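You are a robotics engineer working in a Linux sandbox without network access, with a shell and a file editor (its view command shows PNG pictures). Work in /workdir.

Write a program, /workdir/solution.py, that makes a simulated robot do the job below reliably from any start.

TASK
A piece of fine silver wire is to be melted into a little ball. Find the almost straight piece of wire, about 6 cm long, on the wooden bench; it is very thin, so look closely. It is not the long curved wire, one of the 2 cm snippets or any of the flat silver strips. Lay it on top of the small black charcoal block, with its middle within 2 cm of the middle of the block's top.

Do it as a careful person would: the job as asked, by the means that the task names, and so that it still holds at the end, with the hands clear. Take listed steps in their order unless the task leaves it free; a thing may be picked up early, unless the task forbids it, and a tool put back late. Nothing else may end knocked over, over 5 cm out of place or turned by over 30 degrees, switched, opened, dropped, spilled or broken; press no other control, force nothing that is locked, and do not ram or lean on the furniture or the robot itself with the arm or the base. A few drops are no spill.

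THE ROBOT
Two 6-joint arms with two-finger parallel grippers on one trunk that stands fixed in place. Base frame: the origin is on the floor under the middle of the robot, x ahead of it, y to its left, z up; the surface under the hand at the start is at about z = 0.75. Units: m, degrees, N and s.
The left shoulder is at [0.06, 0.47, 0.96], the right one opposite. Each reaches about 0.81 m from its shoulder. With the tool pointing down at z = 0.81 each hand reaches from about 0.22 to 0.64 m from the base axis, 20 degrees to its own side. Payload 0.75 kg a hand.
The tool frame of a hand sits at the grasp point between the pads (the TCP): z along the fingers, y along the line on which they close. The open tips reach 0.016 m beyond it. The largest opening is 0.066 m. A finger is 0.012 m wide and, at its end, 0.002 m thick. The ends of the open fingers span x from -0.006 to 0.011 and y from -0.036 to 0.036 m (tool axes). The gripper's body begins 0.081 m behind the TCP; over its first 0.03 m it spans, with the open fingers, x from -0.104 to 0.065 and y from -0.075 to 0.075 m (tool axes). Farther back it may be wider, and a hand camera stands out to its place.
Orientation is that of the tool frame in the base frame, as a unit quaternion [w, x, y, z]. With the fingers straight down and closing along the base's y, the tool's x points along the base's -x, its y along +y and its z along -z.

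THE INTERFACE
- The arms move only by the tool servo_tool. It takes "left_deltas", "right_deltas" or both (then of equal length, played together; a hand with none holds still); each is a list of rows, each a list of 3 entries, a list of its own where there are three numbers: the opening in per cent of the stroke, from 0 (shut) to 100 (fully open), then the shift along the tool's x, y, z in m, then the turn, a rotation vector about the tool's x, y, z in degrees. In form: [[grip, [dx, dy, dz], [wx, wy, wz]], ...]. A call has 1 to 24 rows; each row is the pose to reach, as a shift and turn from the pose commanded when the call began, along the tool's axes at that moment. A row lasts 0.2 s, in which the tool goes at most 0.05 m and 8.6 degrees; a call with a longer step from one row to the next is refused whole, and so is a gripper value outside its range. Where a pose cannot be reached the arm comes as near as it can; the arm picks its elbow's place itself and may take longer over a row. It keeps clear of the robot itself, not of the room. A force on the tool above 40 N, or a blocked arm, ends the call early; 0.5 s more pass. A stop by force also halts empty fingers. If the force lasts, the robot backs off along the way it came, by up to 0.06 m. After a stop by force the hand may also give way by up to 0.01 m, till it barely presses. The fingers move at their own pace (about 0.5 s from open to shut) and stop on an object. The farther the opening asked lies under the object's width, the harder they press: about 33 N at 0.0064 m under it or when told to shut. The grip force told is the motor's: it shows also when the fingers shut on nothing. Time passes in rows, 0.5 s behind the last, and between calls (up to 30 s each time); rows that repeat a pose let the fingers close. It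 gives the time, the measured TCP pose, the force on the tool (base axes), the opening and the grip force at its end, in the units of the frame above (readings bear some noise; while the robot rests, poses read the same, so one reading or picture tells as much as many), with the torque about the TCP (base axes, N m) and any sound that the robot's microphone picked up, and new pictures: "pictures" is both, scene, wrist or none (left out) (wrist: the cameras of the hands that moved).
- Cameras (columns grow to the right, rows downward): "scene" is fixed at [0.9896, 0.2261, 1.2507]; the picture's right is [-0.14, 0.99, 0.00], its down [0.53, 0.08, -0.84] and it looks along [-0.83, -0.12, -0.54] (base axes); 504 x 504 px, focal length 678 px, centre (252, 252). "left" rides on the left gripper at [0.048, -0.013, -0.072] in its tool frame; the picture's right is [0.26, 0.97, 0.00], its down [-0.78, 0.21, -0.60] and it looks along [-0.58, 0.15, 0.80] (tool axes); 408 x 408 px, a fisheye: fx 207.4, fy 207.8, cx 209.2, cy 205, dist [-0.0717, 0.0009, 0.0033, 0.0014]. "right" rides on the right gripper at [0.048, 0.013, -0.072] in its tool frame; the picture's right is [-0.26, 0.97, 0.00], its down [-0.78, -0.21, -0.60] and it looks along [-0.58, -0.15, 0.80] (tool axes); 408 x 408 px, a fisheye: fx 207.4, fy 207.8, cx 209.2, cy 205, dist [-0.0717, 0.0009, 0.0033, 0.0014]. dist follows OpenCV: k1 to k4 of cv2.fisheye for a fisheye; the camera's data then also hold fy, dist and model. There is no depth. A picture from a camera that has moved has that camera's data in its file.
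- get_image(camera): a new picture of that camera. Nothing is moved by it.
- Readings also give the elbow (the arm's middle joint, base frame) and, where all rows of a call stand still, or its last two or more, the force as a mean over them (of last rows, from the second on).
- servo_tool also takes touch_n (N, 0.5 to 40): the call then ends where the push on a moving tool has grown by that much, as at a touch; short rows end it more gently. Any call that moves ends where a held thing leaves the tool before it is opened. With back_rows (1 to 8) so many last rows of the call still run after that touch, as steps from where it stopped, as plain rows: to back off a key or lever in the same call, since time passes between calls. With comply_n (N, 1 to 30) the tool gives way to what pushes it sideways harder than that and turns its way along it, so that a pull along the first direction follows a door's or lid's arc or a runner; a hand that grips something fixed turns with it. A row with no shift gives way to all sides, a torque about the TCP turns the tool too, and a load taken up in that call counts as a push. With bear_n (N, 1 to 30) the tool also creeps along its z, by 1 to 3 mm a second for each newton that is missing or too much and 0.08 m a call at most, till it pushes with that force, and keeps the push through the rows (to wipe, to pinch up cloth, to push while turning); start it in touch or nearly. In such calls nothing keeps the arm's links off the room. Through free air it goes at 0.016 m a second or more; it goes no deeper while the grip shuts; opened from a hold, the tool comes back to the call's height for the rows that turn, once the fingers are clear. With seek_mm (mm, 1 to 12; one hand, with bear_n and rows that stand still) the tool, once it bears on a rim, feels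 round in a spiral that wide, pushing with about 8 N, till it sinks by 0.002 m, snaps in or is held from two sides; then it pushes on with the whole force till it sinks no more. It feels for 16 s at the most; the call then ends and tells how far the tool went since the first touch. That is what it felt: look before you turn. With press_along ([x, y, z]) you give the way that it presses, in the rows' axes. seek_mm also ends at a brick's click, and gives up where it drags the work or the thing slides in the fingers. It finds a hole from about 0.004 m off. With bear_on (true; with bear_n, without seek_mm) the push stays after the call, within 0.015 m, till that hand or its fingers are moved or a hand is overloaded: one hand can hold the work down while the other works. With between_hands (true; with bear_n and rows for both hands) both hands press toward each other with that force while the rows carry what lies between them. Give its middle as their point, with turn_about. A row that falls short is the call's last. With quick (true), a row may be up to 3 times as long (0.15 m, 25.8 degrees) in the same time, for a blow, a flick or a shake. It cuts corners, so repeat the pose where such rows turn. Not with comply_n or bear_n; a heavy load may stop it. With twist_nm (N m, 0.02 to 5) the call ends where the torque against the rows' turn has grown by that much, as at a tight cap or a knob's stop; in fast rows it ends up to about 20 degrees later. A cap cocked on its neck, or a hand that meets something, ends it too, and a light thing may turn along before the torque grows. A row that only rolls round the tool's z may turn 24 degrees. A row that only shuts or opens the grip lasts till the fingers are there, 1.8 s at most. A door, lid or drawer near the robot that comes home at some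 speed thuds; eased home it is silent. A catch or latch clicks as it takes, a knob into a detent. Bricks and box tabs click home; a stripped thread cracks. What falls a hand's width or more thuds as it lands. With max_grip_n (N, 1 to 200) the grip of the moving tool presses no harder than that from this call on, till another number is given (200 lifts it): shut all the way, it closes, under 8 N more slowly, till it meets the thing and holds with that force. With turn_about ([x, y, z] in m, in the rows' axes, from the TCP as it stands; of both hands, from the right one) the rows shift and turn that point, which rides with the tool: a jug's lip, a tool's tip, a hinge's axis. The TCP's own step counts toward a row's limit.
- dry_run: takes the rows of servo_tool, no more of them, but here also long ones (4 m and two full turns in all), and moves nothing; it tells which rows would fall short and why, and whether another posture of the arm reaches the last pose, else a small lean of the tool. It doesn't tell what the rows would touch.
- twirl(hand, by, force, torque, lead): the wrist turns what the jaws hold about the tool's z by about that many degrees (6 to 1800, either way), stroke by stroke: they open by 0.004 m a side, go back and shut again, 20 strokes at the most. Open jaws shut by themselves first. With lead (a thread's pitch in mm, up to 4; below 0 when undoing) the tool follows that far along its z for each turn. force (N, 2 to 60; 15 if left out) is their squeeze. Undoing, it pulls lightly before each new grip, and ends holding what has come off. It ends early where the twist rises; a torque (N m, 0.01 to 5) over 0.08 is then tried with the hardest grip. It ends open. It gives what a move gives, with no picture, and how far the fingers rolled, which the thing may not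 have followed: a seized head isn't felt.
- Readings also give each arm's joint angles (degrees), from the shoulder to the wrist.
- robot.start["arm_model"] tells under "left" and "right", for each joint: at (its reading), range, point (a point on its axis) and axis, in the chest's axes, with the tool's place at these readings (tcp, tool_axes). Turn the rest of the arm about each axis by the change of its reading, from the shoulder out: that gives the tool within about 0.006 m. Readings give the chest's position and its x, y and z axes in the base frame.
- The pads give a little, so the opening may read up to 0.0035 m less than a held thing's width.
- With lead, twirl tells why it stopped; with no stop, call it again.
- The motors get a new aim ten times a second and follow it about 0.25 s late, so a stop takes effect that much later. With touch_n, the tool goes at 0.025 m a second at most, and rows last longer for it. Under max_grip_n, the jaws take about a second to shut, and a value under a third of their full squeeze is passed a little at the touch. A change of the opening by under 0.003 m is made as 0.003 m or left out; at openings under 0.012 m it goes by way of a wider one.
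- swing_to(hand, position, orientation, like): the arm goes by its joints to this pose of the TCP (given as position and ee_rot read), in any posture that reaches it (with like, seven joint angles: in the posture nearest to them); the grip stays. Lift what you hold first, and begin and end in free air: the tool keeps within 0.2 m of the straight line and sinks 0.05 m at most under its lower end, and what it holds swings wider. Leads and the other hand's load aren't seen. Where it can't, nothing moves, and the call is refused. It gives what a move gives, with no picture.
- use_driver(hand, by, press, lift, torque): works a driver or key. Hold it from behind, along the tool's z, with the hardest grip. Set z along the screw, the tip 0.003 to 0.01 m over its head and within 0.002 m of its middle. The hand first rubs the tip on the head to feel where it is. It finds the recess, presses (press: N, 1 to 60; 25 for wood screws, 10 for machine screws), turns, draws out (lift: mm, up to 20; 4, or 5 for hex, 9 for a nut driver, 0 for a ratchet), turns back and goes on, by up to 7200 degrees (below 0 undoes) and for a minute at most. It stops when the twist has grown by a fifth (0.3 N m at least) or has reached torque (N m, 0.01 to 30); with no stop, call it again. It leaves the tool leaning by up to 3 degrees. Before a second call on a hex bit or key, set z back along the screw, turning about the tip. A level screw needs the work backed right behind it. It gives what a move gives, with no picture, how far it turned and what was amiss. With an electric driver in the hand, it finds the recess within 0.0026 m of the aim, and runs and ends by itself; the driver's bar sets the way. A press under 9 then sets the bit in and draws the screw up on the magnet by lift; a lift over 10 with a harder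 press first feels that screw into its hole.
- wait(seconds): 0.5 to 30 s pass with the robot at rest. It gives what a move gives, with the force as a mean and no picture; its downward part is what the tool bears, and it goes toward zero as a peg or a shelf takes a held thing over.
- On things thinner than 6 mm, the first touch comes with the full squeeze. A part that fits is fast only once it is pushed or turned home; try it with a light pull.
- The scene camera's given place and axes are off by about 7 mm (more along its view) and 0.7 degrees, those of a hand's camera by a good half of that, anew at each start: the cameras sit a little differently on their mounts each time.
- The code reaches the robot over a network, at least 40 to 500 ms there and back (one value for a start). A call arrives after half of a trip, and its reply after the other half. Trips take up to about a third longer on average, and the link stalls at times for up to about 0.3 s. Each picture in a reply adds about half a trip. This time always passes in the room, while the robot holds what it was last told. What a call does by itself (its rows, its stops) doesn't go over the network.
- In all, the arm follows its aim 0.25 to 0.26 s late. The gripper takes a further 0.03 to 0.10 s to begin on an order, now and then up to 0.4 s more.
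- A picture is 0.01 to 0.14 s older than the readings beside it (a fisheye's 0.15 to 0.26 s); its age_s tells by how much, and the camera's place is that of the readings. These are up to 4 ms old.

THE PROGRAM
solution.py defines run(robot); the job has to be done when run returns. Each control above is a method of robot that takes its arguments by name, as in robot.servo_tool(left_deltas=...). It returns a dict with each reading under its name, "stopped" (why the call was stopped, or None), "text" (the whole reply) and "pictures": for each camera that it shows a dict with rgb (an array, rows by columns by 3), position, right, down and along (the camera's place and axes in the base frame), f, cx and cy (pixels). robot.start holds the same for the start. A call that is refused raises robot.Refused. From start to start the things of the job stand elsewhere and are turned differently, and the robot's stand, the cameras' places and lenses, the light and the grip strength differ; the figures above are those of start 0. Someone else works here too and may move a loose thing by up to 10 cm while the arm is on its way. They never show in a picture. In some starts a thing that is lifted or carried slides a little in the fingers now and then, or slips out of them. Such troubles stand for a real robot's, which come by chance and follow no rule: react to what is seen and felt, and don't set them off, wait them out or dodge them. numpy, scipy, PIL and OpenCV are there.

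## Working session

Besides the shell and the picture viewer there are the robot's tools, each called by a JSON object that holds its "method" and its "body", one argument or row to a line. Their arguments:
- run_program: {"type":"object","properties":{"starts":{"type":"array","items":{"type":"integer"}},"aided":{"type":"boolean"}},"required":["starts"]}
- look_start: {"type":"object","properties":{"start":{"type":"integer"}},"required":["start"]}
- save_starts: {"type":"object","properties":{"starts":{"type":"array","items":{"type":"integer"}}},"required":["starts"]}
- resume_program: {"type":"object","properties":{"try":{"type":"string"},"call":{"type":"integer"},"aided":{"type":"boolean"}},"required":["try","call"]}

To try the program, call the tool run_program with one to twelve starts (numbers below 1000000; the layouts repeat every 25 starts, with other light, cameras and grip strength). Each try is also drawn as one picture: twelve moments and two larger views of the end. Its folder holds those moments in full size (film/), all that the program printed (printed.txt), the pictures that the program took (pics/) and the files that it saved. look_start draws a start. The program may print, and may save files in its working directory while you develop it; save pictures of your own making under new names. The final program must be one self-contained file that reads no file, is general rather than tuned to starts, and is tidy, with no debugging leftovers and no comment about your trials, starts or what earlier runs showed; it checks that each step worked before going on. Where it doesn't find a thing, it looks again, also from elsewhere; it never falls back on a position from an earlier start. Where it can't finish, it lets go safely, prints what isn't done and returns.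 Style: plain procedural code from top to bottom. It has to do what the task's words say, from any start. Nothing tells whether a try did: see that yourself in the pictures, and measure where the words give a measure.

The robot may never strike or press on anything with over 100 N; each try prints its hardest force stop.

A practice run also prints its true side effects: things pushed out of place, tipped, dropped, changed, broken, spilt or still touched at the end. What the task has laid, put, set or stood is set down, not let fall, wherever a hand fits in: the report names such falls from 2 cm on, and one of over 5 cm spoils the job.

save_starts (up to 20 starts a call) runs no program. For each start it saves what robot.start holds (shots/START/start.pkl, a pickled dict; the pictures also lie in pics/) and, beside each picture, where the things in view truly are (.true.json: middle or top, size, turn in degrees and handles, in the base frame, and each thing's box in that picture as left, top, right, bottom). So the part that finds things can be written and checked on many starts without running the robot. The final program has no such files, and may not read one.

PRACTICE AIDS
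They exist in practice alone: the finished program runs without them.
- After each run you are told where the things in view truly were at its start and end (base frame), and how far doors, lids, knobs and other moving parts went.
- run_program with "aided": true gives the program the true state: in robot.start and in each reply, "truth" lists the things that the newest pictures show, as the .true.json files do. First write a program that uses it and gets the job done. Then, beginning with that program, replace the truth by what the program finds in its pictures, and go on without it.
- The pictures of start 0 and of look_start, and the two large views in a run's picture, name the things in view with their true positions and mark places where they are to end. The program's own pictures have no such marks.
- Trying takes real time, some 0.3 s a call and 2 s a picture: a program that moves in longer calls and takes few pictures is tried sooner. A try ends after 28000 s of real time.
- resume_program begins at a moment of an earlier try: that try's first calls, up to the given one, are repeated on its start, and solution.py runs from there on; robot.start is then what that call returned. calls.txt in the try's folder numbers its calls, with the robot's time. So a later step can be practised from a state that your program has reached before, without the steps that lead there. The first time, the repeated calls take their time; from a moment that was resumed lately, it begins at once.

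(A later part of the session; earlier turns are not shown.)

```bash
cd /workdir; cat build.sh; wc -l src/*; cat src/head.py src/cam.py
```

```text
cd /workdir
if [ "$1" = final ]; then cat src/head.py src/cam.py src/find.py src/arm.py src/plan.py src/job.py | grep -v '# dev$' > solution.py
else cat src/head.py src/cam.py src/find.py src/arm.py src/plan.py src/job.py src/tail.py > solution.py; fi
python3 -c "import solution"
  199 src/arm.py
  132 src/cam.py
   61 src/dev.py
  186 src/find.py
   57 src/head.py
  303 src/job.py
  112 src/plan.py
   26 src/tail.py
 1076 total
"""Lays the short silver wire on the charcoal block.

The wire is too thin to be pinched off the bench. The left hand therefore slides it under its fingertips, round
the other things, until one end stands out over the bench's near edge, takes it by that end and lays it on the block.
"""
import cv2
import numpy as np
from scipy import ndimage, sparse
from scipy.optimize import least_squares
from scipy.sparse.csgraph import dijkstra
from scipy.spatial.transform import Rotation

BENCH_Z = 0.75
WIRE_LENGTH, WIRE_BOW = 0.058, 0.0024
BLOCK = np.array([0.07, 0.034, 0.02])
UP = np.array([0.0, 0.0, 1.0])


class Stuck(Exception):
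    """The job cannot go on."""


# ---------------------------------------------------------------- geometry

def turn(vector):
    return Rotation.from_rotvec(vector).as_matrix()


def rotation(matrix):
    return Rotation.from_matrix(matrix).as_rotvec()


def unit(heading):
    return np.array([np.cos(np.radians(heading)), np.sin(np.radians(heading)), 0.0])


def bearing(vector):
    return np.degrees(np.arctan2(vector[1], vector[0]))


def wrap(angle, period=360):
    return (angle + period / 2) % period - period / 2


def level(point, z=BENCH_Z):
    return np.array([point[0], point[1], z])


def blur(image, sigma):
    return cv2.GaussianBlur(image, (0, 0), sigma)


def disc(radius):
    return cv2.getStructuringElement(cv2.MORPH_ELLIPSE, (2 * radius + 1, 2 * radius + 1))


MAP = np.dstack(np.meshgrid(np.arange(200, 750) / 1000, np.arange(-250, 420) / 1000, [BENCH_Z], indexing='ij'))


# ---------------------------------------------------------------- cameras

def make_view(picture):
    """A picture with its camera, its log colours (brightness, red-blue, green) and the pixels that show wood."""
    axes = Rotation.from_matrix(np.array([picture['right'], picture['down'], picture['along']], float).T).as_matrix()
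    view = dict(rgb=np.asarray(picture['rgb']), at=np.array(picture['position'], float), axes=axes,
                f=np.array([picture['f'], picture.get('fy', picture['f'])]),
                c=np.array([picture['cx'], picture['cy']]) - 0.5,
                dist=np.array(picture['dist']) if picture.get('model') == 'fisheye' else None)
    logs = np.log(blur(view['rgb'].astype(np.float32), 0.8) + 4)
    view['colour'] = np.dstack([logs.mean(2), logs[..., 0] - logs[..., 2], logs[..., 1] - logs[..., ::2].mean(2)])
    middle = sample(view, view['colour'], MAP[100:380:4, 170:490:4]).reshape(-1, 3)
    view['colour'] -= np.median(middle[middle[:, 0] > np.percentile(middle[:, 0], 90) - 0.7], 0)
    view['light'] = np.log(view['rgb'].astype(np.float32).mean(2) + 6)
    view['plain'] = (np.abs(view['colour']) < [0.9, 0.3, 0.1]).all(2).astype(np.float32)
    view['clear'] = np.pad(np.ones(np.array(logs.shape[:2]) - 4, np.float32), 2)
    view['wood'] = (np.abs(view['colour']) < [0.5, 0.3, 0.08]).all(2).astype(np.float32)
    return view


def project(view, points):
    local = (points - view['at']) @ view['axes']
    radius = np.hypot(local[..., 0], local[..., 1]) + 1e-9
    angle = np.arctan2(radius, local[..., 2])
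    if view['dist'] is None:
        spread = np.tan(np.minimum(angle, 1.4))
    else:
        spread = angle * np.polyval(np.r_[view['dist'][::-1], 1], np.minimum(angle, 1.6) ** 2)
    return local[..., :2] * (spread / radius)[..., None] * view['f'] + view['c']


def sample(view, image, points, mode=cv2.INTER_LINEAR):
    pixels = project(view, points).astype(np.float32)
    return cv2.remap(image, pixels[..., 0], pixels[..., 1], mode)


def pixel_size(view, points):
    """How much of the bench one pixel covers there."""
    offset = points - view['at']
    return (offset ** 2).sum(-1) / np.abs(offset[..., 2]) / view['f'][0]


def wood_grain(view):
    """The wood's grain as seen from above, and where the view shows it."""
    seen = sample(view, cv2.erode(view['wood'], disc(2)), MAP) > 0.99
    seen = (seen & (pixel_size(view, MAP) < 0.0035)).astype(np.float32)
    light = sample(view, view['colour'][..., 0], MAP)

    def smooth(image, sigma):
        return blur(image * seen, sigma) / (blur(seen, sigma) + 1e-4)

    grain = smooth(light, 1) - smooth(light, 5)
    return np.clip(grain / np.sqrt(smooth(grain ** 2, 8) + 1e-5), -2, 2) * seen, seen


def match_grain(view, reference, reach):
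    """Patches of the view's grain: where they seem to be, where the reference has them, and how sharply."""
    grain, seen = wood_grain(view)
    half = 24 if reach > 8 else 16
    wide, matches = half + reach, []
    for i in range(wide, grain.shape[0] - wide, 16):
        for j in range(wide, grain.shape[1] - wide, 16):
            box = np.s_[i - half:i + half + 1, j - half:j + half + 1]
            if seen[box].mean() < 0.6 or reference[1][box].mean() < 0.5:
                continue
            fit = cv2.matchTemplate(reference[0][i - wide:i + wide + 1, j - wide:j + wide + 1], grain[box], cv2.TM_CCORR)
            fit /= np.sqrt((grain[box] ** 2).sum() * grain[box].size * 0.8)
            a, b = np.unravel_index(fit.argmax(), fit.shape)
            if fit[a, b] < 0.3 or min(a, b) == 0 or max(a, b) == 2 * reach:
                continue
            before, after = np.array([fit[a - 1, b], fit[a, b - 1]]), np.array([fit[a + 1, b], fit[a, b + 1]])
            peak = 2 * fit[a, b] - before - after + 1e-6
            shift = np.array([a, b]) - reach + (after - before) / 2 / peak
            matches.append(np.r_[MAP[i, j], MAP[i, j, :2] + shift / 1000, np.sqrt(peak) * fit[a, b]])
    return np.array(matches)


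def register(view, reference, reaches):
    """Corrects the camera's pose till its picture of the grain fits the reference; None if it does not fit."""
    view, at, axes, change = dict(view), view['at'], view['axes'], np.zeros(6)
    for reach in reaches:
        matches = match_grain(view, reference, reach)
        if len(matches) < 8:
            return None
        local = (matches[:, :3] - view['at']) @ view['axes']
        weight = matches[:, 5:] / np.median(matches[:, 5:])

        def misses(x):
            rays, eye = local @ (turn(x[3:]) @ axes).T, at + x[:3]
            return eye[:2] + rays[:, :2] * ((BENCH_Z - eye[2]) / rays[:, 2:]) - matches[:, 3:5]

        for scale in (reach * 0.0004, reach * 0.0002, max(reach * 0.0001, 0.0005)):
            change = least_squares(lambda x: np.r_[(misses(x) * weight).ravel() / scale, x[:3] / 0.015, x[3:] / 0.08],
                                   change, loss='cauchy', x_scale=[0.01] * 3 + [0.05] * 3).x
        view['at'], view['axes'] = at + change[:3], turn(change[3:]) @ axes
    agree = np.linalg.norm(misses(change), axis=1) < 0.0015
    view['agree'] = (int(agree.sum()), len(agree))  # dev
    return view if agree.sum() >= 8 and agree.mean() > 0.5 else None


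def find_fingertips(view):
    """The middle between the open fingers' ends, from their corners in a view that is given in tool axes."""
    light = view['rgb'].astype(np.float32).mean(2)
    places, corners = np.array([[0, -0.033, 0], [0, 0.033, 0]]), []
    for place, edges in zip(places, ((171, 93), (116, 30.5))):
        guess = project(view, place + [0.009, 0, 0.015])
        spots = np.dstack(np.meshgrid(*[np.arange(-22, 22.1, 0.5) + middle for middle in guess]))

        def shade(offset):
            return cv2.remap(light, (spots + offset[:2]).astype(np.float32), None, cv2.INTER_LINEAR)

        score = 1
        for edge, outward in zip(edges, (90, -90)):
            along, across = unit(edge), unit(edge + outward)
            score *= np.maximum(sum(shade(along * t + across) - shade(along * t - across) for t in range(2, 14)), 0)
        corners.append(spots[np.unravel_index(score.argmax(), score.shape)])
    fit = least_squares(lambda x: (project(view, places + x) - corners).ravel(), [0.009, 0, 0.015], x_scale=0.001)
    return fit.x - [0.005, 0, 0], np.abs(fit.fun).max()


def clear_of_fingers(view, tip, axes, gap):
    """The pixels of a hand camera's picture that show neither its fingers nor its black rim."""
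    clear = np.zeros(view['rgb'].shape[:2], np.float32)
    cv2.circle(clear, tuple(view['c'].round().astype(int).tolist()), 209, 1, -1)
    for side, edges in ((-1, (163 + gap * 190, 135, 91 + gap * 200)), (1, (98 - gap * 150, 60, 28 - gap * 60))):
        corner = project(view, tip + axes @ [0.005, side * gap / 2, 0]) + [-2 * side, -5]
        wedge = [corner] + [corner + 900 * unit(edge)[:2] for edge in edges]
        cv2.fillPoly(clear, [np.round(wedge).astype(np.int32)], 0)
    clear[:2] = clear[-2:] = clear[:, :2] = clear[:, -2:] = 0
    return clear
```

```bash
cd /workdir; cat src/find.py
```

```text
# ---------------------------------------------------------------- what is on the bench

def shown(view, points):
    return sample(view, view['clear'], points) > 0.99


def median(image, size):
    """A median filter for values between 0 and 1."""
    return blur(cv2.medianBlur(np.clip(image * 255, 0, 255).astype(np.uint8), size).astype(np.float32), 1.5) / 255


def solid(mask, radius):
    mask = cv2.morphologyEx(mask.astype(np.uint8), cv2.MORPH_CLOSE, disc(3))
    return cv2.morphologyEx(mask, cv2.MORPH_OPEN, disc(radius))


def find_bulky(views):
    """The cells of the map where most views show no wood: thick things, and what lies beyond the bench."""
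    weights = [shown(view, MAP) / pixel_size(view, MAP) for view in views]
    wood = sum(weight * sample(view, view['wood'], MAP) for view, weight in zip(views, weights))
    return solid(wood <= 0.3 * sum(weights), 2) > 0


def find_shiny(views):
    """How clearly each cell shows metal: it stands out from the wood and, unlike the grain, differs between views."""
    details, weights = [], []
    for view in views:
        light = sample(view, view['light'], MAP, cv2.INTER_CUBIC) / 5.6
        covered = cv2.dilate(solid(sample(view, view['wood'], MAP) < 0.5, 8), disc(4))
        size = pixel_size(view, MAP)
        details.append(np.clip((light - median(light, 15)) * 5.6, -0.4, 0.4))
        weights.append((shown(view, MAP) & (size < 0.0028) & (covered == 0)) / (size * 1000) ** 2)
    weights = np.array(weights) / np.maximum(sum(weights), 1e-6)
    power = (weights * np.square(details)).sum(0)
    change = np.sqrt(np.maximum(power - (weights * details).sum(0) ** 2, 0))
    return sum(share * sign / np.maximum(median(sign * 4, 41) / 4, floor)
               for share, sign, floor in ((0.6, change, 0.01), (0.4, np.sqrt(power), 0.025))).astype(np.float32)


def find_small(shiny):
    """The cells under small and thin things: 1 where they show clearly, less where it may be grain."""
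    groups, count = ndimage.label(blur(np.minimum(shiny, 6), 0.8) > 2.5, np.ones((3, 3)))
    mass = ndimage.sum_labels(np.clip(shiny - 2.5, 0, 3), groups, np.arange(count + 1))
    return np.where(groups > 0, np.interp(mass[groups], [10, 45], [0, 1]), 0)


def patch(middle, heading, along, across):
    """Points about the middle: columns run along the heading, rows to its left."""
    return middle + np.asarray(along)[None, :, None] * unit(heading) + np.asarray(across)[:, None, None] * unit(heading + 90)


def read_map(image, points):
    cells = ((points - MAP[0, 0]) * 1000).astype(np.float32)
    return cv2.remap(image.astype(np.float32), cells[..., 1], cells[..., 0], cv2.INTER_LINEAR)


def footprint(views, looks, heights, unseen):
    """How much each cell has a look at all these heights, as under an upright thing."""
    total, weights = 1e-3 * unseen, 1e-3
    for view in views:
        layers, image = [MAP + height * UP for height in heights], looks(view['colour']).astype(np.float32)
        weight = np.min([shown(view, layer) for layer in layers], 0) / (pixel_size(view, MAP) * 1000) ** 2
        total, weights = total + weight * np.min([sample(view, image, layer) for layer in layers], 0), weights + weight
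    return (total / weights).astype(np.float32)


def dark_grey(colour):
    return np.clip(-colour[..., 0] / 0.8, 0, 0.5) + np.clip(-colour[..., 1] / 0.2, -0.3, 0.5)


def teal(colour):
    return (colour[..., 1] < -0.7) & (colour[..., 2] > 0.15)


def find_block(views):
    """The dark grey oblong of the block's size, with bench on at least three sides: its middle, heading and score."""
    grey = footprint(views, dark_grey, (0.002, 0.01, 0.018), 0.4)
    top = footprint(views, lambda colour: colour[..., 0], (BLOCK[2],), 0)
    mottled = np.clip(np.abs(blur(top, 1) - median((top + 3) / 4, 15) * 4 + 3) / 0.1, 0, 1) * (grey > 0.4)
    offsets = np.dstack(np.mgrid[-50:51, -50:51]) / 1000
    best = dict(score=-1)
    for heading in range(-90, 90, 5):
        along, across = offsets @ unit(heading)[:2], offsets @ unit(heading + 90)[:2]

        def mean(left, right, low, high, image=grey):
            inside = (along > left) & (along < right) & (across > low) & (across < high)
            return cv2.filter2D(image, -1, inside / inside.sum())

        a, b = BLOCK[:2] / 2
        sides = np.sort([mean(a, a + 0.009, -b, b), mean(-a - 0.009, -a, -b, b),
                         mean(-a, a, b, b + 0.009), mean(-a, a, -b - 0.009, -b)], 0)
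        score = mean(-a, a, -b, b) - 0.6 * sides.mean(0) - 0.4 * sides[2]
        score *= 0.5 + mean(0.006 - a, a - 0.006, 0.006 - b, b - 0.006, mottled)
        cell = np.unravel_index(score.argmax(), score.shape)
        if score[cell] > best['score']:
            best = dict(at=MAP[cell], heading=heading, score=float(score[cell]))
    return best


def find_torch(views):
    """Where the blowtorch stands, by its teal tank; None if it is not seen."""
    tank = blur(footprint(views, teal, (0.024, 0.092), 0), 8)
    return MAP[np.unravel_index(tank.argmax(), tank.shape)] if tank.max() > 0.05 else None


def find_edge(views):
    """The bench's near edge as a point on it and the heading that leads in over the bench."""
    points = []
    for view in views:
        light, wood = sample(view, view['light'], MAP[:200]), sample(view, view['wood'], MAP[:200]) > 0.5
        seen = shown(view, MAP[:200]) & (pixel_size(view, MAP[:200]) < 0.002)
        for j in range(150, 500, 4):
            i = np.argmax(np.convolve(wood[:, j], np.ones(25), 'valid') > 23)
            if i >= 8 and seen[i - 8:i + 8, j].all():
                points.append(MAP[i - 4 + np.gradient(light[:, j])[i - 4:i + 4].argmax(), j])
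    if len(points) < 20:
        raise Stuck("the bench's edge was not found")
    x, y, _ = np.array(points).T
    fit = least_squares(lambda line: line[0] + line[1] * y - x, [np.median(x), 0], loss='cauchy', f_scale=0.001).x
    return dict(at=level([fit[0], 0]), heading=-np.degrees(np.arctan(fit[1])))


def arc(wire, along):
    """Points of the wire, so far along it from its middle."""
    along = np.asarray(along, float)[..., None]
    bow = wire['side'] * WIRE_BOW * (2 * along / WIRE_LENGTH) ** 2
    return wire['at'] + along * unit(wire['heading']) + bow * unit(wire['heading'] + 90)


def thin_lines(view, points):
    """How much each point of a half-millimetre patch looks like a thin line along its rows; 0.3 where it is hidden."""
    light = sample(view, view['light'], points, cv2.INTER_CUBIC)
    seen = cv2.erode(sample(view, view['plain'] * view['clear'], points), np.ones((1, 3))) > 0.9
    middle = points[len(points) // 2, points.shape[1] // 2]
    near = int(np.clip(round(3400 * np.linalg.norm(view['at'] - middle) / view['f'][0]), 3, 5))
    sides = [np.roll(cv2.blur(light, (7, 1)), shift, 0) for shift in (near, -near, near + 3, -near - 3)]
    darkest = np.minimum(np.minimum(*sides[:2]), np.minimum(*sides[2:]) + 0.04)
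    lightest = np.maximum(np.maximum(*sides[:2]), np.maximum(*sides[2:]) - 0.04)
    line = cv2.dilate(np.clip(np.maximum(darkest - light, light - lightest) / 0.2, 0, 1), np.ones((2, 5)))
    return np.where(np.roll(seen, near + 3, 0) & np.roll(seen, -near - 3, 0), line, 0.3).astype(np.float32)


def runs_on(lines, wire, step):
    """How strongly a line goes on past the ends of this arc, straight or round a bend, as on the long wire."""
    along, across = np.arange(0.003, 0.016, step), np.arange(-10, 11) * step
    ends = [max(lines(patch(arc(wire, end * WIRE_LENGTH / 2), wire['heading'] + 90 - 90 * end + bend, along, across))[8:13].mean(1).max()
                for bend in range(-50, 51, 10)) for end in (1, -1)]
    return 0.6 * max(min(ends) - 0.3, 0) + 0.2 * max(max(ends) - 0.3, 0)


def find_wires(lines, middle, reach, headings, step):
    """Arcs of the short wire's length and bow that have a line on them but none beside or beyond them, best first."""
    found, span = [], np.arange(-reach - 0.042, reach + 0.042, step)
    for heading in headings:
        points = patch(middle, heading, span, span)
        line = cv2.blur(lines(points), (round(0.005 / step), 1))
        near = np.linalg.norm(points - middle, axis=2) < reach
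        for side in (1, -1):
            def part(along):
                across = side * WIRE_BOW * (2 * along / WIRE_LENGTH) ** 2
                return np.roll(line, (-round(across / step), -round(along / step)), (0, 1))

            quarters = [sum(part((k + i - 5.5) * WIRE_LENGTH / 12) for i in range(3)) / 3 for k in (0, 3, 6, 9)]
            on = 0.6 * np.mean(quarters, 0) + 0.4 * np.min(quarters, 0)
            beside = np.mean([np.roll(on, round(shift / step), 0) for shift in (-0.0045, -0.003, 0.003, 0.0045)], 0)
            beyond = cv2.dilate(np.maximum(*[part(end * 0.0335) + part(end * 0.0385) for end in (1, -1)]) / 2, np.ones((3, 1)))
            score = np.where(near, on - beside - 0.5 * np.maximum(beyond - beside, 0), -1)
            for _ in range(3):
                i, j = np.unravel_index(score.argmax(), score.shape)
                found.append(dict(at=points[i, j].copy(), heading=heading, side=side, score=float(score[i, j])))
                score[np.ix_(np.abs(span - span[i]) < 0.004, np.abs(span - span[j]) < 0.03)] = -1
    wires = []
    for wire in sorted(found, key=lambda wire: -wire['score']):
        taken = [arc(other, np.linspace(-0.04, 0.04, 41)) for other in wires]
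        if len(wires) < 12 and all(np.linalg.norm(points - wire['at'], axis=1).min() > 0.003 for points in taken):
            wires.append(dict(wire, score=wire['score'] - runs_on(lines, wire, step)))
    return sorted(wires, key=lambda wire: -wire['score'])


def shiny_lines(shiny, points):
    """The same for a millimetre patch of the map."""
    metal = np.minimum(read_map(shiny, points), 8)
    sides = np.maximum(*[np.roll(cv2.blur(metal, (5, 1)), shift, 0) for shift in (2, -2)])
    return cv2.dilate(np.clip((metal - sides - 0.4) / (0.6 + 0.35 * sides), 0, 1), np.ones((1, 3)))
```

```bash
cd /workdir; cat src/arm.py src/plan.py
```

```text
# ---------------------------------------------------------------- the left arm

JOINTS = [0, 1, 3, 4, 5, 6]
DEAD_BAND = np.array([0.3, 2.4, 0.7, 0.5, 0.7, 0.5])
SHOULDER = np.eye(6)[1]
PRESS = 6
arm = {}


def read_pose(reply, hand='left'):
    w, x, y, z = reply[hand + '_ee_rot']
    return np.array(reply[hand + '_position'], float), Rotation.from_quat([x, y, z, w]).as_matrix()


def tool_axes(heading, lean=0.0, toward=None):
    """Fingers down, closing across the heading; a lean points them toward the heading or another bearing."""
    tilt = turn(-np.radians(lean) * unit((heading if toward is None else toward) + 90))
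    return tilt @ turn([0, 0, np.radians(heading)]) @ np.diag([-1.0, 1.0, -1.0])


def forward(angles):
    """Tool position, tool axes and Jacobian (per degree) at these joint angles."""
    model = arm['model']
    axes, origin, links = np.eye(3), np.zeros(3), []
    for joint, angle in zip(JOINTS, angles):
        axis = np.array(model['axis'][joint]) / np.linalg.norm(model['axis'][joint])
        point = np.array(model['point'][joint])
        links.append((axes @ axis, axes @ point + origin))
        bend = turn(axis * np.radians(angle - model['at'][joint]))
        origin = origin + axes @ (point - bend @ point)
        axes = axes @ bend
    tcp = axes @ np.array(model['tcp']) + origin
    jacobian = np.radians([np.r_[np.cross(axis, tcp - point), axis] for axis, point in links]).T
    return tcp + arm['chest'], axes @ Rotation.from_matrix(np.array(model['tool_axes']).T).as_matrix(), jacobian


def inverse(position, axes, angles):
    angles = np.array(angles, float)
    for _ in range(25):
        at, turned, jacobian = forward(angles)
        step = np.linalg.solve(jacobian, np.r_[position - at, rotation(axes @ turned.T)])
        angles += step * min(1, 20 / (np.abs(step).max() + 1e-9))
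        if np.abs(step).max() < 1e-4:
            break
    return angles


def joints():
    return inverse(*read_pose(arm['reply']), np.array(arm['reply']['left_joint angles'])[JOINTS])


def command_joints():
    return inverse(*arm['command'], joints())


def tip_pose():
    """Where the middle of the fingertips truly is, and the tool's true axes."""
    position, axes = read_pose(arm['reply'])
    return position + axes @ arm['tip'] + arm['shift'], arm['twist'] @ axes


def shoulder_place():
    return arm['chest'] + arm['model']['point'][1]


def wrist_place(tip, axes):
    """Where the wrist has to be for this pose of the fingertips, from the shoulder."""
    return tip - arm['shift'] - arm['twist'].T @ axes @ (arm['tip'] + [0, 0, 0.2]) - shoulder_place()


def joints_for(tip, axes):
    wrist, axes = wrist_place(tip, axes), arm['twist'].T @ axes
    wrist *= min(1, 0.602 / np.linalg.norm(wrist))
    guess = [-bearing(wrist), 30, 95, 0, 55, wrap(bearing(-axes[:, 0]) - bearing(wrist))]
    return inverse(shoulder_place() + wrist + 0.2 * axes[:, 2], axes, guess)


def play(robot, poses, **options):
    """Sends (grip, position, axes) rows, and keeps track of the pose that is commanded."""
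    for first in range(0, len(poses), 24):
        position, axes = arm['command']
        part = poses[first:first + 24]
        rows = [[grip, list(axes.T @ (at - position)), list(np.degrees(rotation(axes.T @ turned)))]
                for grip, at, turned in part]
        arm['reply'] = robot.servo_tool(left_deltas=rows, **options)
        arm['command'], arm['grip'] = part[-1][1:], part[-1][0]
        if arm['reply']['stopped']:
            arm['command'] = read_pose(arm['reply'])
            return False
    return True


def move_joints(robot, angles, grip, step=0.03, hold=1, **options):
    start = command_joints()
    position, axes = arm['command']
    at, turned, _ = forward(angles)
    count = int(np.ceil(max(np.linalg.norm(at - position) / step, np.linalg.norm(rotation(turned @ axes.T)) / 0.11, 1)))
    poses = [(grip,) + forward(start + (angles - start) * min(1, (i + 1) / count))[:2] for i in range(count + hold)]
    return play(robot, poses, **options)


def steer(robot, goal, grip, **options):
    """One move to these joint angles, with each joint's sag and friction allowed for."""
    before = joints()
    way = np.sign(goal - before)
    moving = np.abs(goal - before) > [0.06, 0.12, 0.12, 0.18, 0.18, 0.36]
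    angles = np.where(moving, goal + arm['sag'] + way * DEAD_BAND / 2, command_joints())
    free = move_joints(robot, angles, grip, **options)
    if free:
        arm['sag'] += np.where(moving, np.clip(0.75 * (goal - joints()), -1.5, 1.5), 0)
    return free


def go(robot, tip, axes, grip, **options):
    return steer(robot, joints_for(tip, axes), grip, **options)


def settle(robot, goal, grip, within=0.0012, **options):
    """Repeats the move till the fingertips are there."""
    position, axes, _ = forward(goal)
    for _ in range(6):
        if not steer(robot, goal, grip, **options):
            return False
        at, turned = read_pose(arm['reply'])
        miss = np.abs((at - position) * [1, 1, 0.6]).max()
        if miss < within and np.abs(rotation(turned @ axes.T)).max() < 8 * within:
            return True
    return miss < 3 * within


def pressing(force):
    return dict(bear_n=force, press_along=list(arm['command'][1].T @ [0, 0, -1.0]))


def touch_down(robot, tip, axes, grip):
    """Lands the fingertips there: the last millimetres by the shoulder alone, which keeps them from drifting."""
    goal = joints_for(tip, axes)
    if not settle(robot, goal - 0.7 * SHOULDER, grip, step=0.008):
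        return False
    angles = command_joints()
    angles[1] = goal[1] + arm['sag'][1] + DEAD_BAND[1] / 2 + 0.8
    if not move_joints(robot, angles, grip, step=0.005):
        return False
    return play(robot, [(grip,) + arm['command']] * 4, **pressing(PRESS)) and tip_pose()[0][2] < BENCH_Z + 0.005


def drag_lead(way):
    """How far the command must run ahead of fingertips that slide this way: shift and turn."""
    outward = unit(bearing(tip_pose()[0] - shoulder_place()))
    sideways = np.cross([0, 0, 1], outward)
    inward = (1 - np.clip(way @ outward / 0.3, -1, 1)) / 2
    return np.r_[-0.008 * inward * outward + 0.009 * (way @ sideways) * sideways,
                 np.radians(1.3 * inward * sideways + 0.55 * (way @ sideways) * outward)]


def slide_command(robot, change, count, **options):
    position, axes = arm['command']
    tip = position + axes @ arm['tip']
    poses = []
    for share in np.r_[np.arange(1, count + 1) / count, 1]:
        turned = turn(change[3:] * share) @ axes
        poses.append((arm['grip'], tip + change[:3] * share - turned @ arm['tip'], turned))
    return play(robot, poses, **options)


def drag(robot, path):
    """Slides the pressing fingertips through the (tip, axes) poses of the path."""
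    lead, last = np.zeros(6), tip_pose()
    for tip, axes in path:
        at, turned = tip_pose()
        ahead = np.r_[(tip - last[0]) * [1, 1, 0], rotation(axes @ last[1].T)]
        behind = np.r_[(last[0] - at) * [1, 1, 0], rotation(last[1] @ turned.T)]
        way = ahead[:3] + behind[:3]
        wanted = drag_lead(way / max(np.linalg.norm(way), 0.003))
        change = ahead + 0.6 * behind + wanted - lead
        count = int(np.ceil(max(np.linalg.norm(change[:3]) / 0.003, np.linalg.norm(change[3:]) / 0.04, 1)))
        if not slide_command(robot, change, count, **pressing(PRESS)):
            return False
        lead, last = wanted, (tip, axes)
    return True


def slack():
    """How the command differs from the measured pose: shift of the fingertips over the bench, and turn."""
    (position, axes), (at, turned) = arm['command'], read_pose(arm['reply'])
    return np.r_[(position + axes @ arm['tip'] - at - turned @ arm['tip']) * [1, 1, 0], rotation(axes @ turned.T)]


def lift_off(robot, rest):
    """Takes the pull off the fingertips, then raises them by the shoulder alone, so that nothing is dragged."""
    slide_command(robot, rest - slack(), 2, **pressing(3))
    arm['command'] = np.r_[arm['command'][0][:2], read_pose(arm['reply'])[0][2]], arm['command'][1]
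    free = move_joints(robot, command_joints() - 4 * SHOULDER, arm['grip'], step=0.008)
    angles = command_joints()
    lag = joints()[1] + arm['sag'][1] - DEAD_BAND[1] / 2 - angles[1]
    arm['command'] = arm['command'][0] + [0, 0, lag * forward(angles)[2][2, 1]], arm['command'][1]
    return free


# ---------------------------------------------------------------- where the hand and the wire may go

SPAN = 0.017
BODY = np.array([[x, side * y, -height] for side in (1, -1) for height in (0.096, 0.14) for x, y in
                 ((-0.11, 0.055), (-0.11, 0), (-0.07, 0.06), (-0.06, 0), (-0.035, 0.075), (0, 0.075), (0, 0),
                  (0.035, 0.075), (0.068, 0.035), (0.068, 0))] + [[0.06, -0.013, -0.08]])
FINGERS = np.array([[x * height, y * (0.017 + height * 0.55), -height] for x in (-0.4, 0.4) for y in (-1, 0, 1)
                    for height in (0, 0.03, 0.06)])
PLACES = MAP[20:460:3, 100:580:3]
HEADINGS = np.arange(-90, 90, 7.5)
bench = {}


def clearance(tip, axes):
    """How far the hand stays from the torch, wherever its nozzle points, and above the other tall things."""
    points = tip + np.r_[BODY, FINGERS] @ axes.T
    room = 0.05
    if 'tall' in bench:
        body = points[None, :len(BODY)]
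        room = np.where(read_map(bench['tall'], body) > 0.5, body[..., 2] - BENCH_Z - 0.075, room).min()
    if bench.get('torch') is not None:
        out, height = np.linalg.norm((points - bench['torch'])[:, :2], axis=1), points[:, 2] - BENCH_Z
        for beyond in (np.c_[out - 0.028, height - 0.155], np.c_[out - 0.068, np.abs(height - 0.125) - 0.012]):
            room = min(room, (np.linalg.norm(np.maximum(beyond, 0), axis=1) + np.minimum(beyond.max(1), 0)).min())
    return room


def strain(tip, axes):
    """How awkward a pose is: stretched out, close to something, or with the wrist rolled near its stop."""
    wrist = wrist_place(tip, axes)
    reach, roll = np.linalg.norm(wrist), abs(wrap(bearing(-axes[:, 0]) - bearing(wrist)))
    return (40 * max(reach - 0.565, 0) + 400 * max(reach - 0.597, 0) + 100 * max(0.02 - clearance(tip, axes), 0)
            + max(roll - 140, 0) / 10 + max(roll - 168, 0))


def depth(points):
    """How far in from the bench's near edge."""
    return (points - bench['edge']['at']) @ unit(bench['edge']['heading'])


def stretch(points):
    return np.linalg.norm((points - shoulder_place() - arm['shift'])[..., :2], axis=-1)


def must_lean(points):
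    """Where the hand cannot stand upright, for want of reach or for the torch."""
    far = stretch(points) > 0.588
    return far if bench['torch'] is None else far | (np.linalg.norm(points - bench['torch'], axis=-1) < 0.15)


def beside_block(block, margin):
    offset = np.abs((MAP - block['at']) @ np.array([unit(block['heading']), unit(block['heading'] + 90)]).T)
    return (offset < BLOCK[:2] / 2 + margin).all(2)


def beside_wire(wire, margin):
    cells = np.ones(MAP.shape[:2], np.uint8)
    line = (arc(wire, np.linspace(-WIRE_LENGTH / 2, WIRE_LENGTH / 2, 9)) - MAP[0, 0])[:, 1::-1] * 1000
    cv2.polylines(cells, [line.round().astype(np.int32)], False, 0)
    return ndimage.distance_transform_edt(cells) < margin * 1000


def nearness(cells):
    gap = ndimage.distance_transform_edt(~cells) if cells.any() else np.full(cells.shape, 99.0)
    return 8 * cells + np.exp(-gap / 2) + 0.02 * np.exp(-gap / 8)


def plan_routes():
    """For each place and heading of the wire, the next one on the safest way to the edge, where it lies square."""
    things, thick = bench['things'], cv2.dilate(bench['thick'].astype(np.uint8), disc(7)) > 0
    for_wire = np.maximum(nearness(things > 0.7), 0.05 * nearness(things > 0.2))
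    for_fingers = np.maximum(2 * for_wire, nearness(thick))
    offsets = np.dstack(np.mgrid[-32:33, -32:33]) / 1000
    inside, leaning, cost = depth(PLACES), must_lean(PLACES), []
    for heading in HEADINGS:
        along, across = np.abs(offsets @ unit(heading)[:2]), np.abs(offsets @ unit(heading + 90)[:2])
        wire, fingers = (along < WIRE_LENGTH / 2) & (across < 0.0015), (np.abs(along - SPAN - 0.001) < 0.0015) & (across < 0.006)
        risk = cv2.filter2D(for_wire, -1, wire / 3) + cv2.filter2D(for_fingers, -1, fingers / 3)
        cost.append(1 + 3 * np.maximum(read_map(risk, PLACES), 0))
    cost = np.array(cost) + np.interp(stretch(PLACES), [0.56, 0.59, 0.68, 0.72], [0, 3, 8, 200])
    cost += np.interp(inside, [0.015, 0.027], [300, 0])
    nodes = np.arange(cost.size).reshape(cost.shape)
    links = [(nodes, np.roll(nodes, 1, 0), 6 * (cost + np.roll(cost, 1, 0)) + 1e5 * leaning)]
    rows, columns = inside.shape
    for i, j in ((1, 0), (0, 1), (1, 1), (1, -1), (2, 1), (2, -1), (1, 2), (1, -2)):
        here = np.s_[..., :rows - i, max(-j, 0):columns - max(j, 0)]
        there = np.s_[..., i:, max(j, 0):columns - max(-j, 0)]
        sideways = np.sin(np.radians(bearing((i, j)) - HEADINGS))[:, None, None] ** 2
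        links.append((nodes[here], nodes[there], 3 * np.hypot(i, j) * (cost[here] + cost[there] + 40 * sideways * leaning[here])))
    starts, ends, lengths = [np.concatenate([link[k].ravel() for link in links]) for k in range(3)]
    square = np.abs(HEADINGS - bench['edge']['heading'])[:, None, None] < 4
    goals = square & (np.abs(inside - 0.03) < 0.0016) & (np.abs(stretch(PLACES) - 0.46) < 0.1) & (cost < 4)
    if not goals.any():
        raise Stuck("there is no free place at the bench's edge")
    graph = sparse.csr_matrix((lengths, (starts, ends)), shape=(cost.size, cost.size))
    bench['next'] = dijkstra(graph, directed=False, indices=nodes[goals], return_predecessors=True, min_only=True)[1]
    bench['cost'] = cost


def route_from(wire):
    """The planned way of the wire as rows of x, y, heading and cost."""
    cell = np.clip(np.round((wire['at'] - PLACES[0, 0])[:2] / 0.003), 0, np.array(PLACES.shape[:2]) - 1).astype(int)
    node = np.ravel_multi_index((round((wire['heading'] + 90) / 7.5) % len(HEADINGS), *cell), bench['cost'].shape)
    route, heading = [], wire['heading']
    while node >= 0:
        k, i, j = np.unravel_index(node, bench['cost'].shape)
        heading += wrap(HEADINGS[k] - heading, 180)
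        route.append([*PLACES[i, j, :2], heading, bench['cost'][k, i, j]])
        node = bench['next'][node]
    return ndimage.uniform_filter1d(np.array(route + route[-1:] * 2), 5, axis=0, mode='nearest')
```

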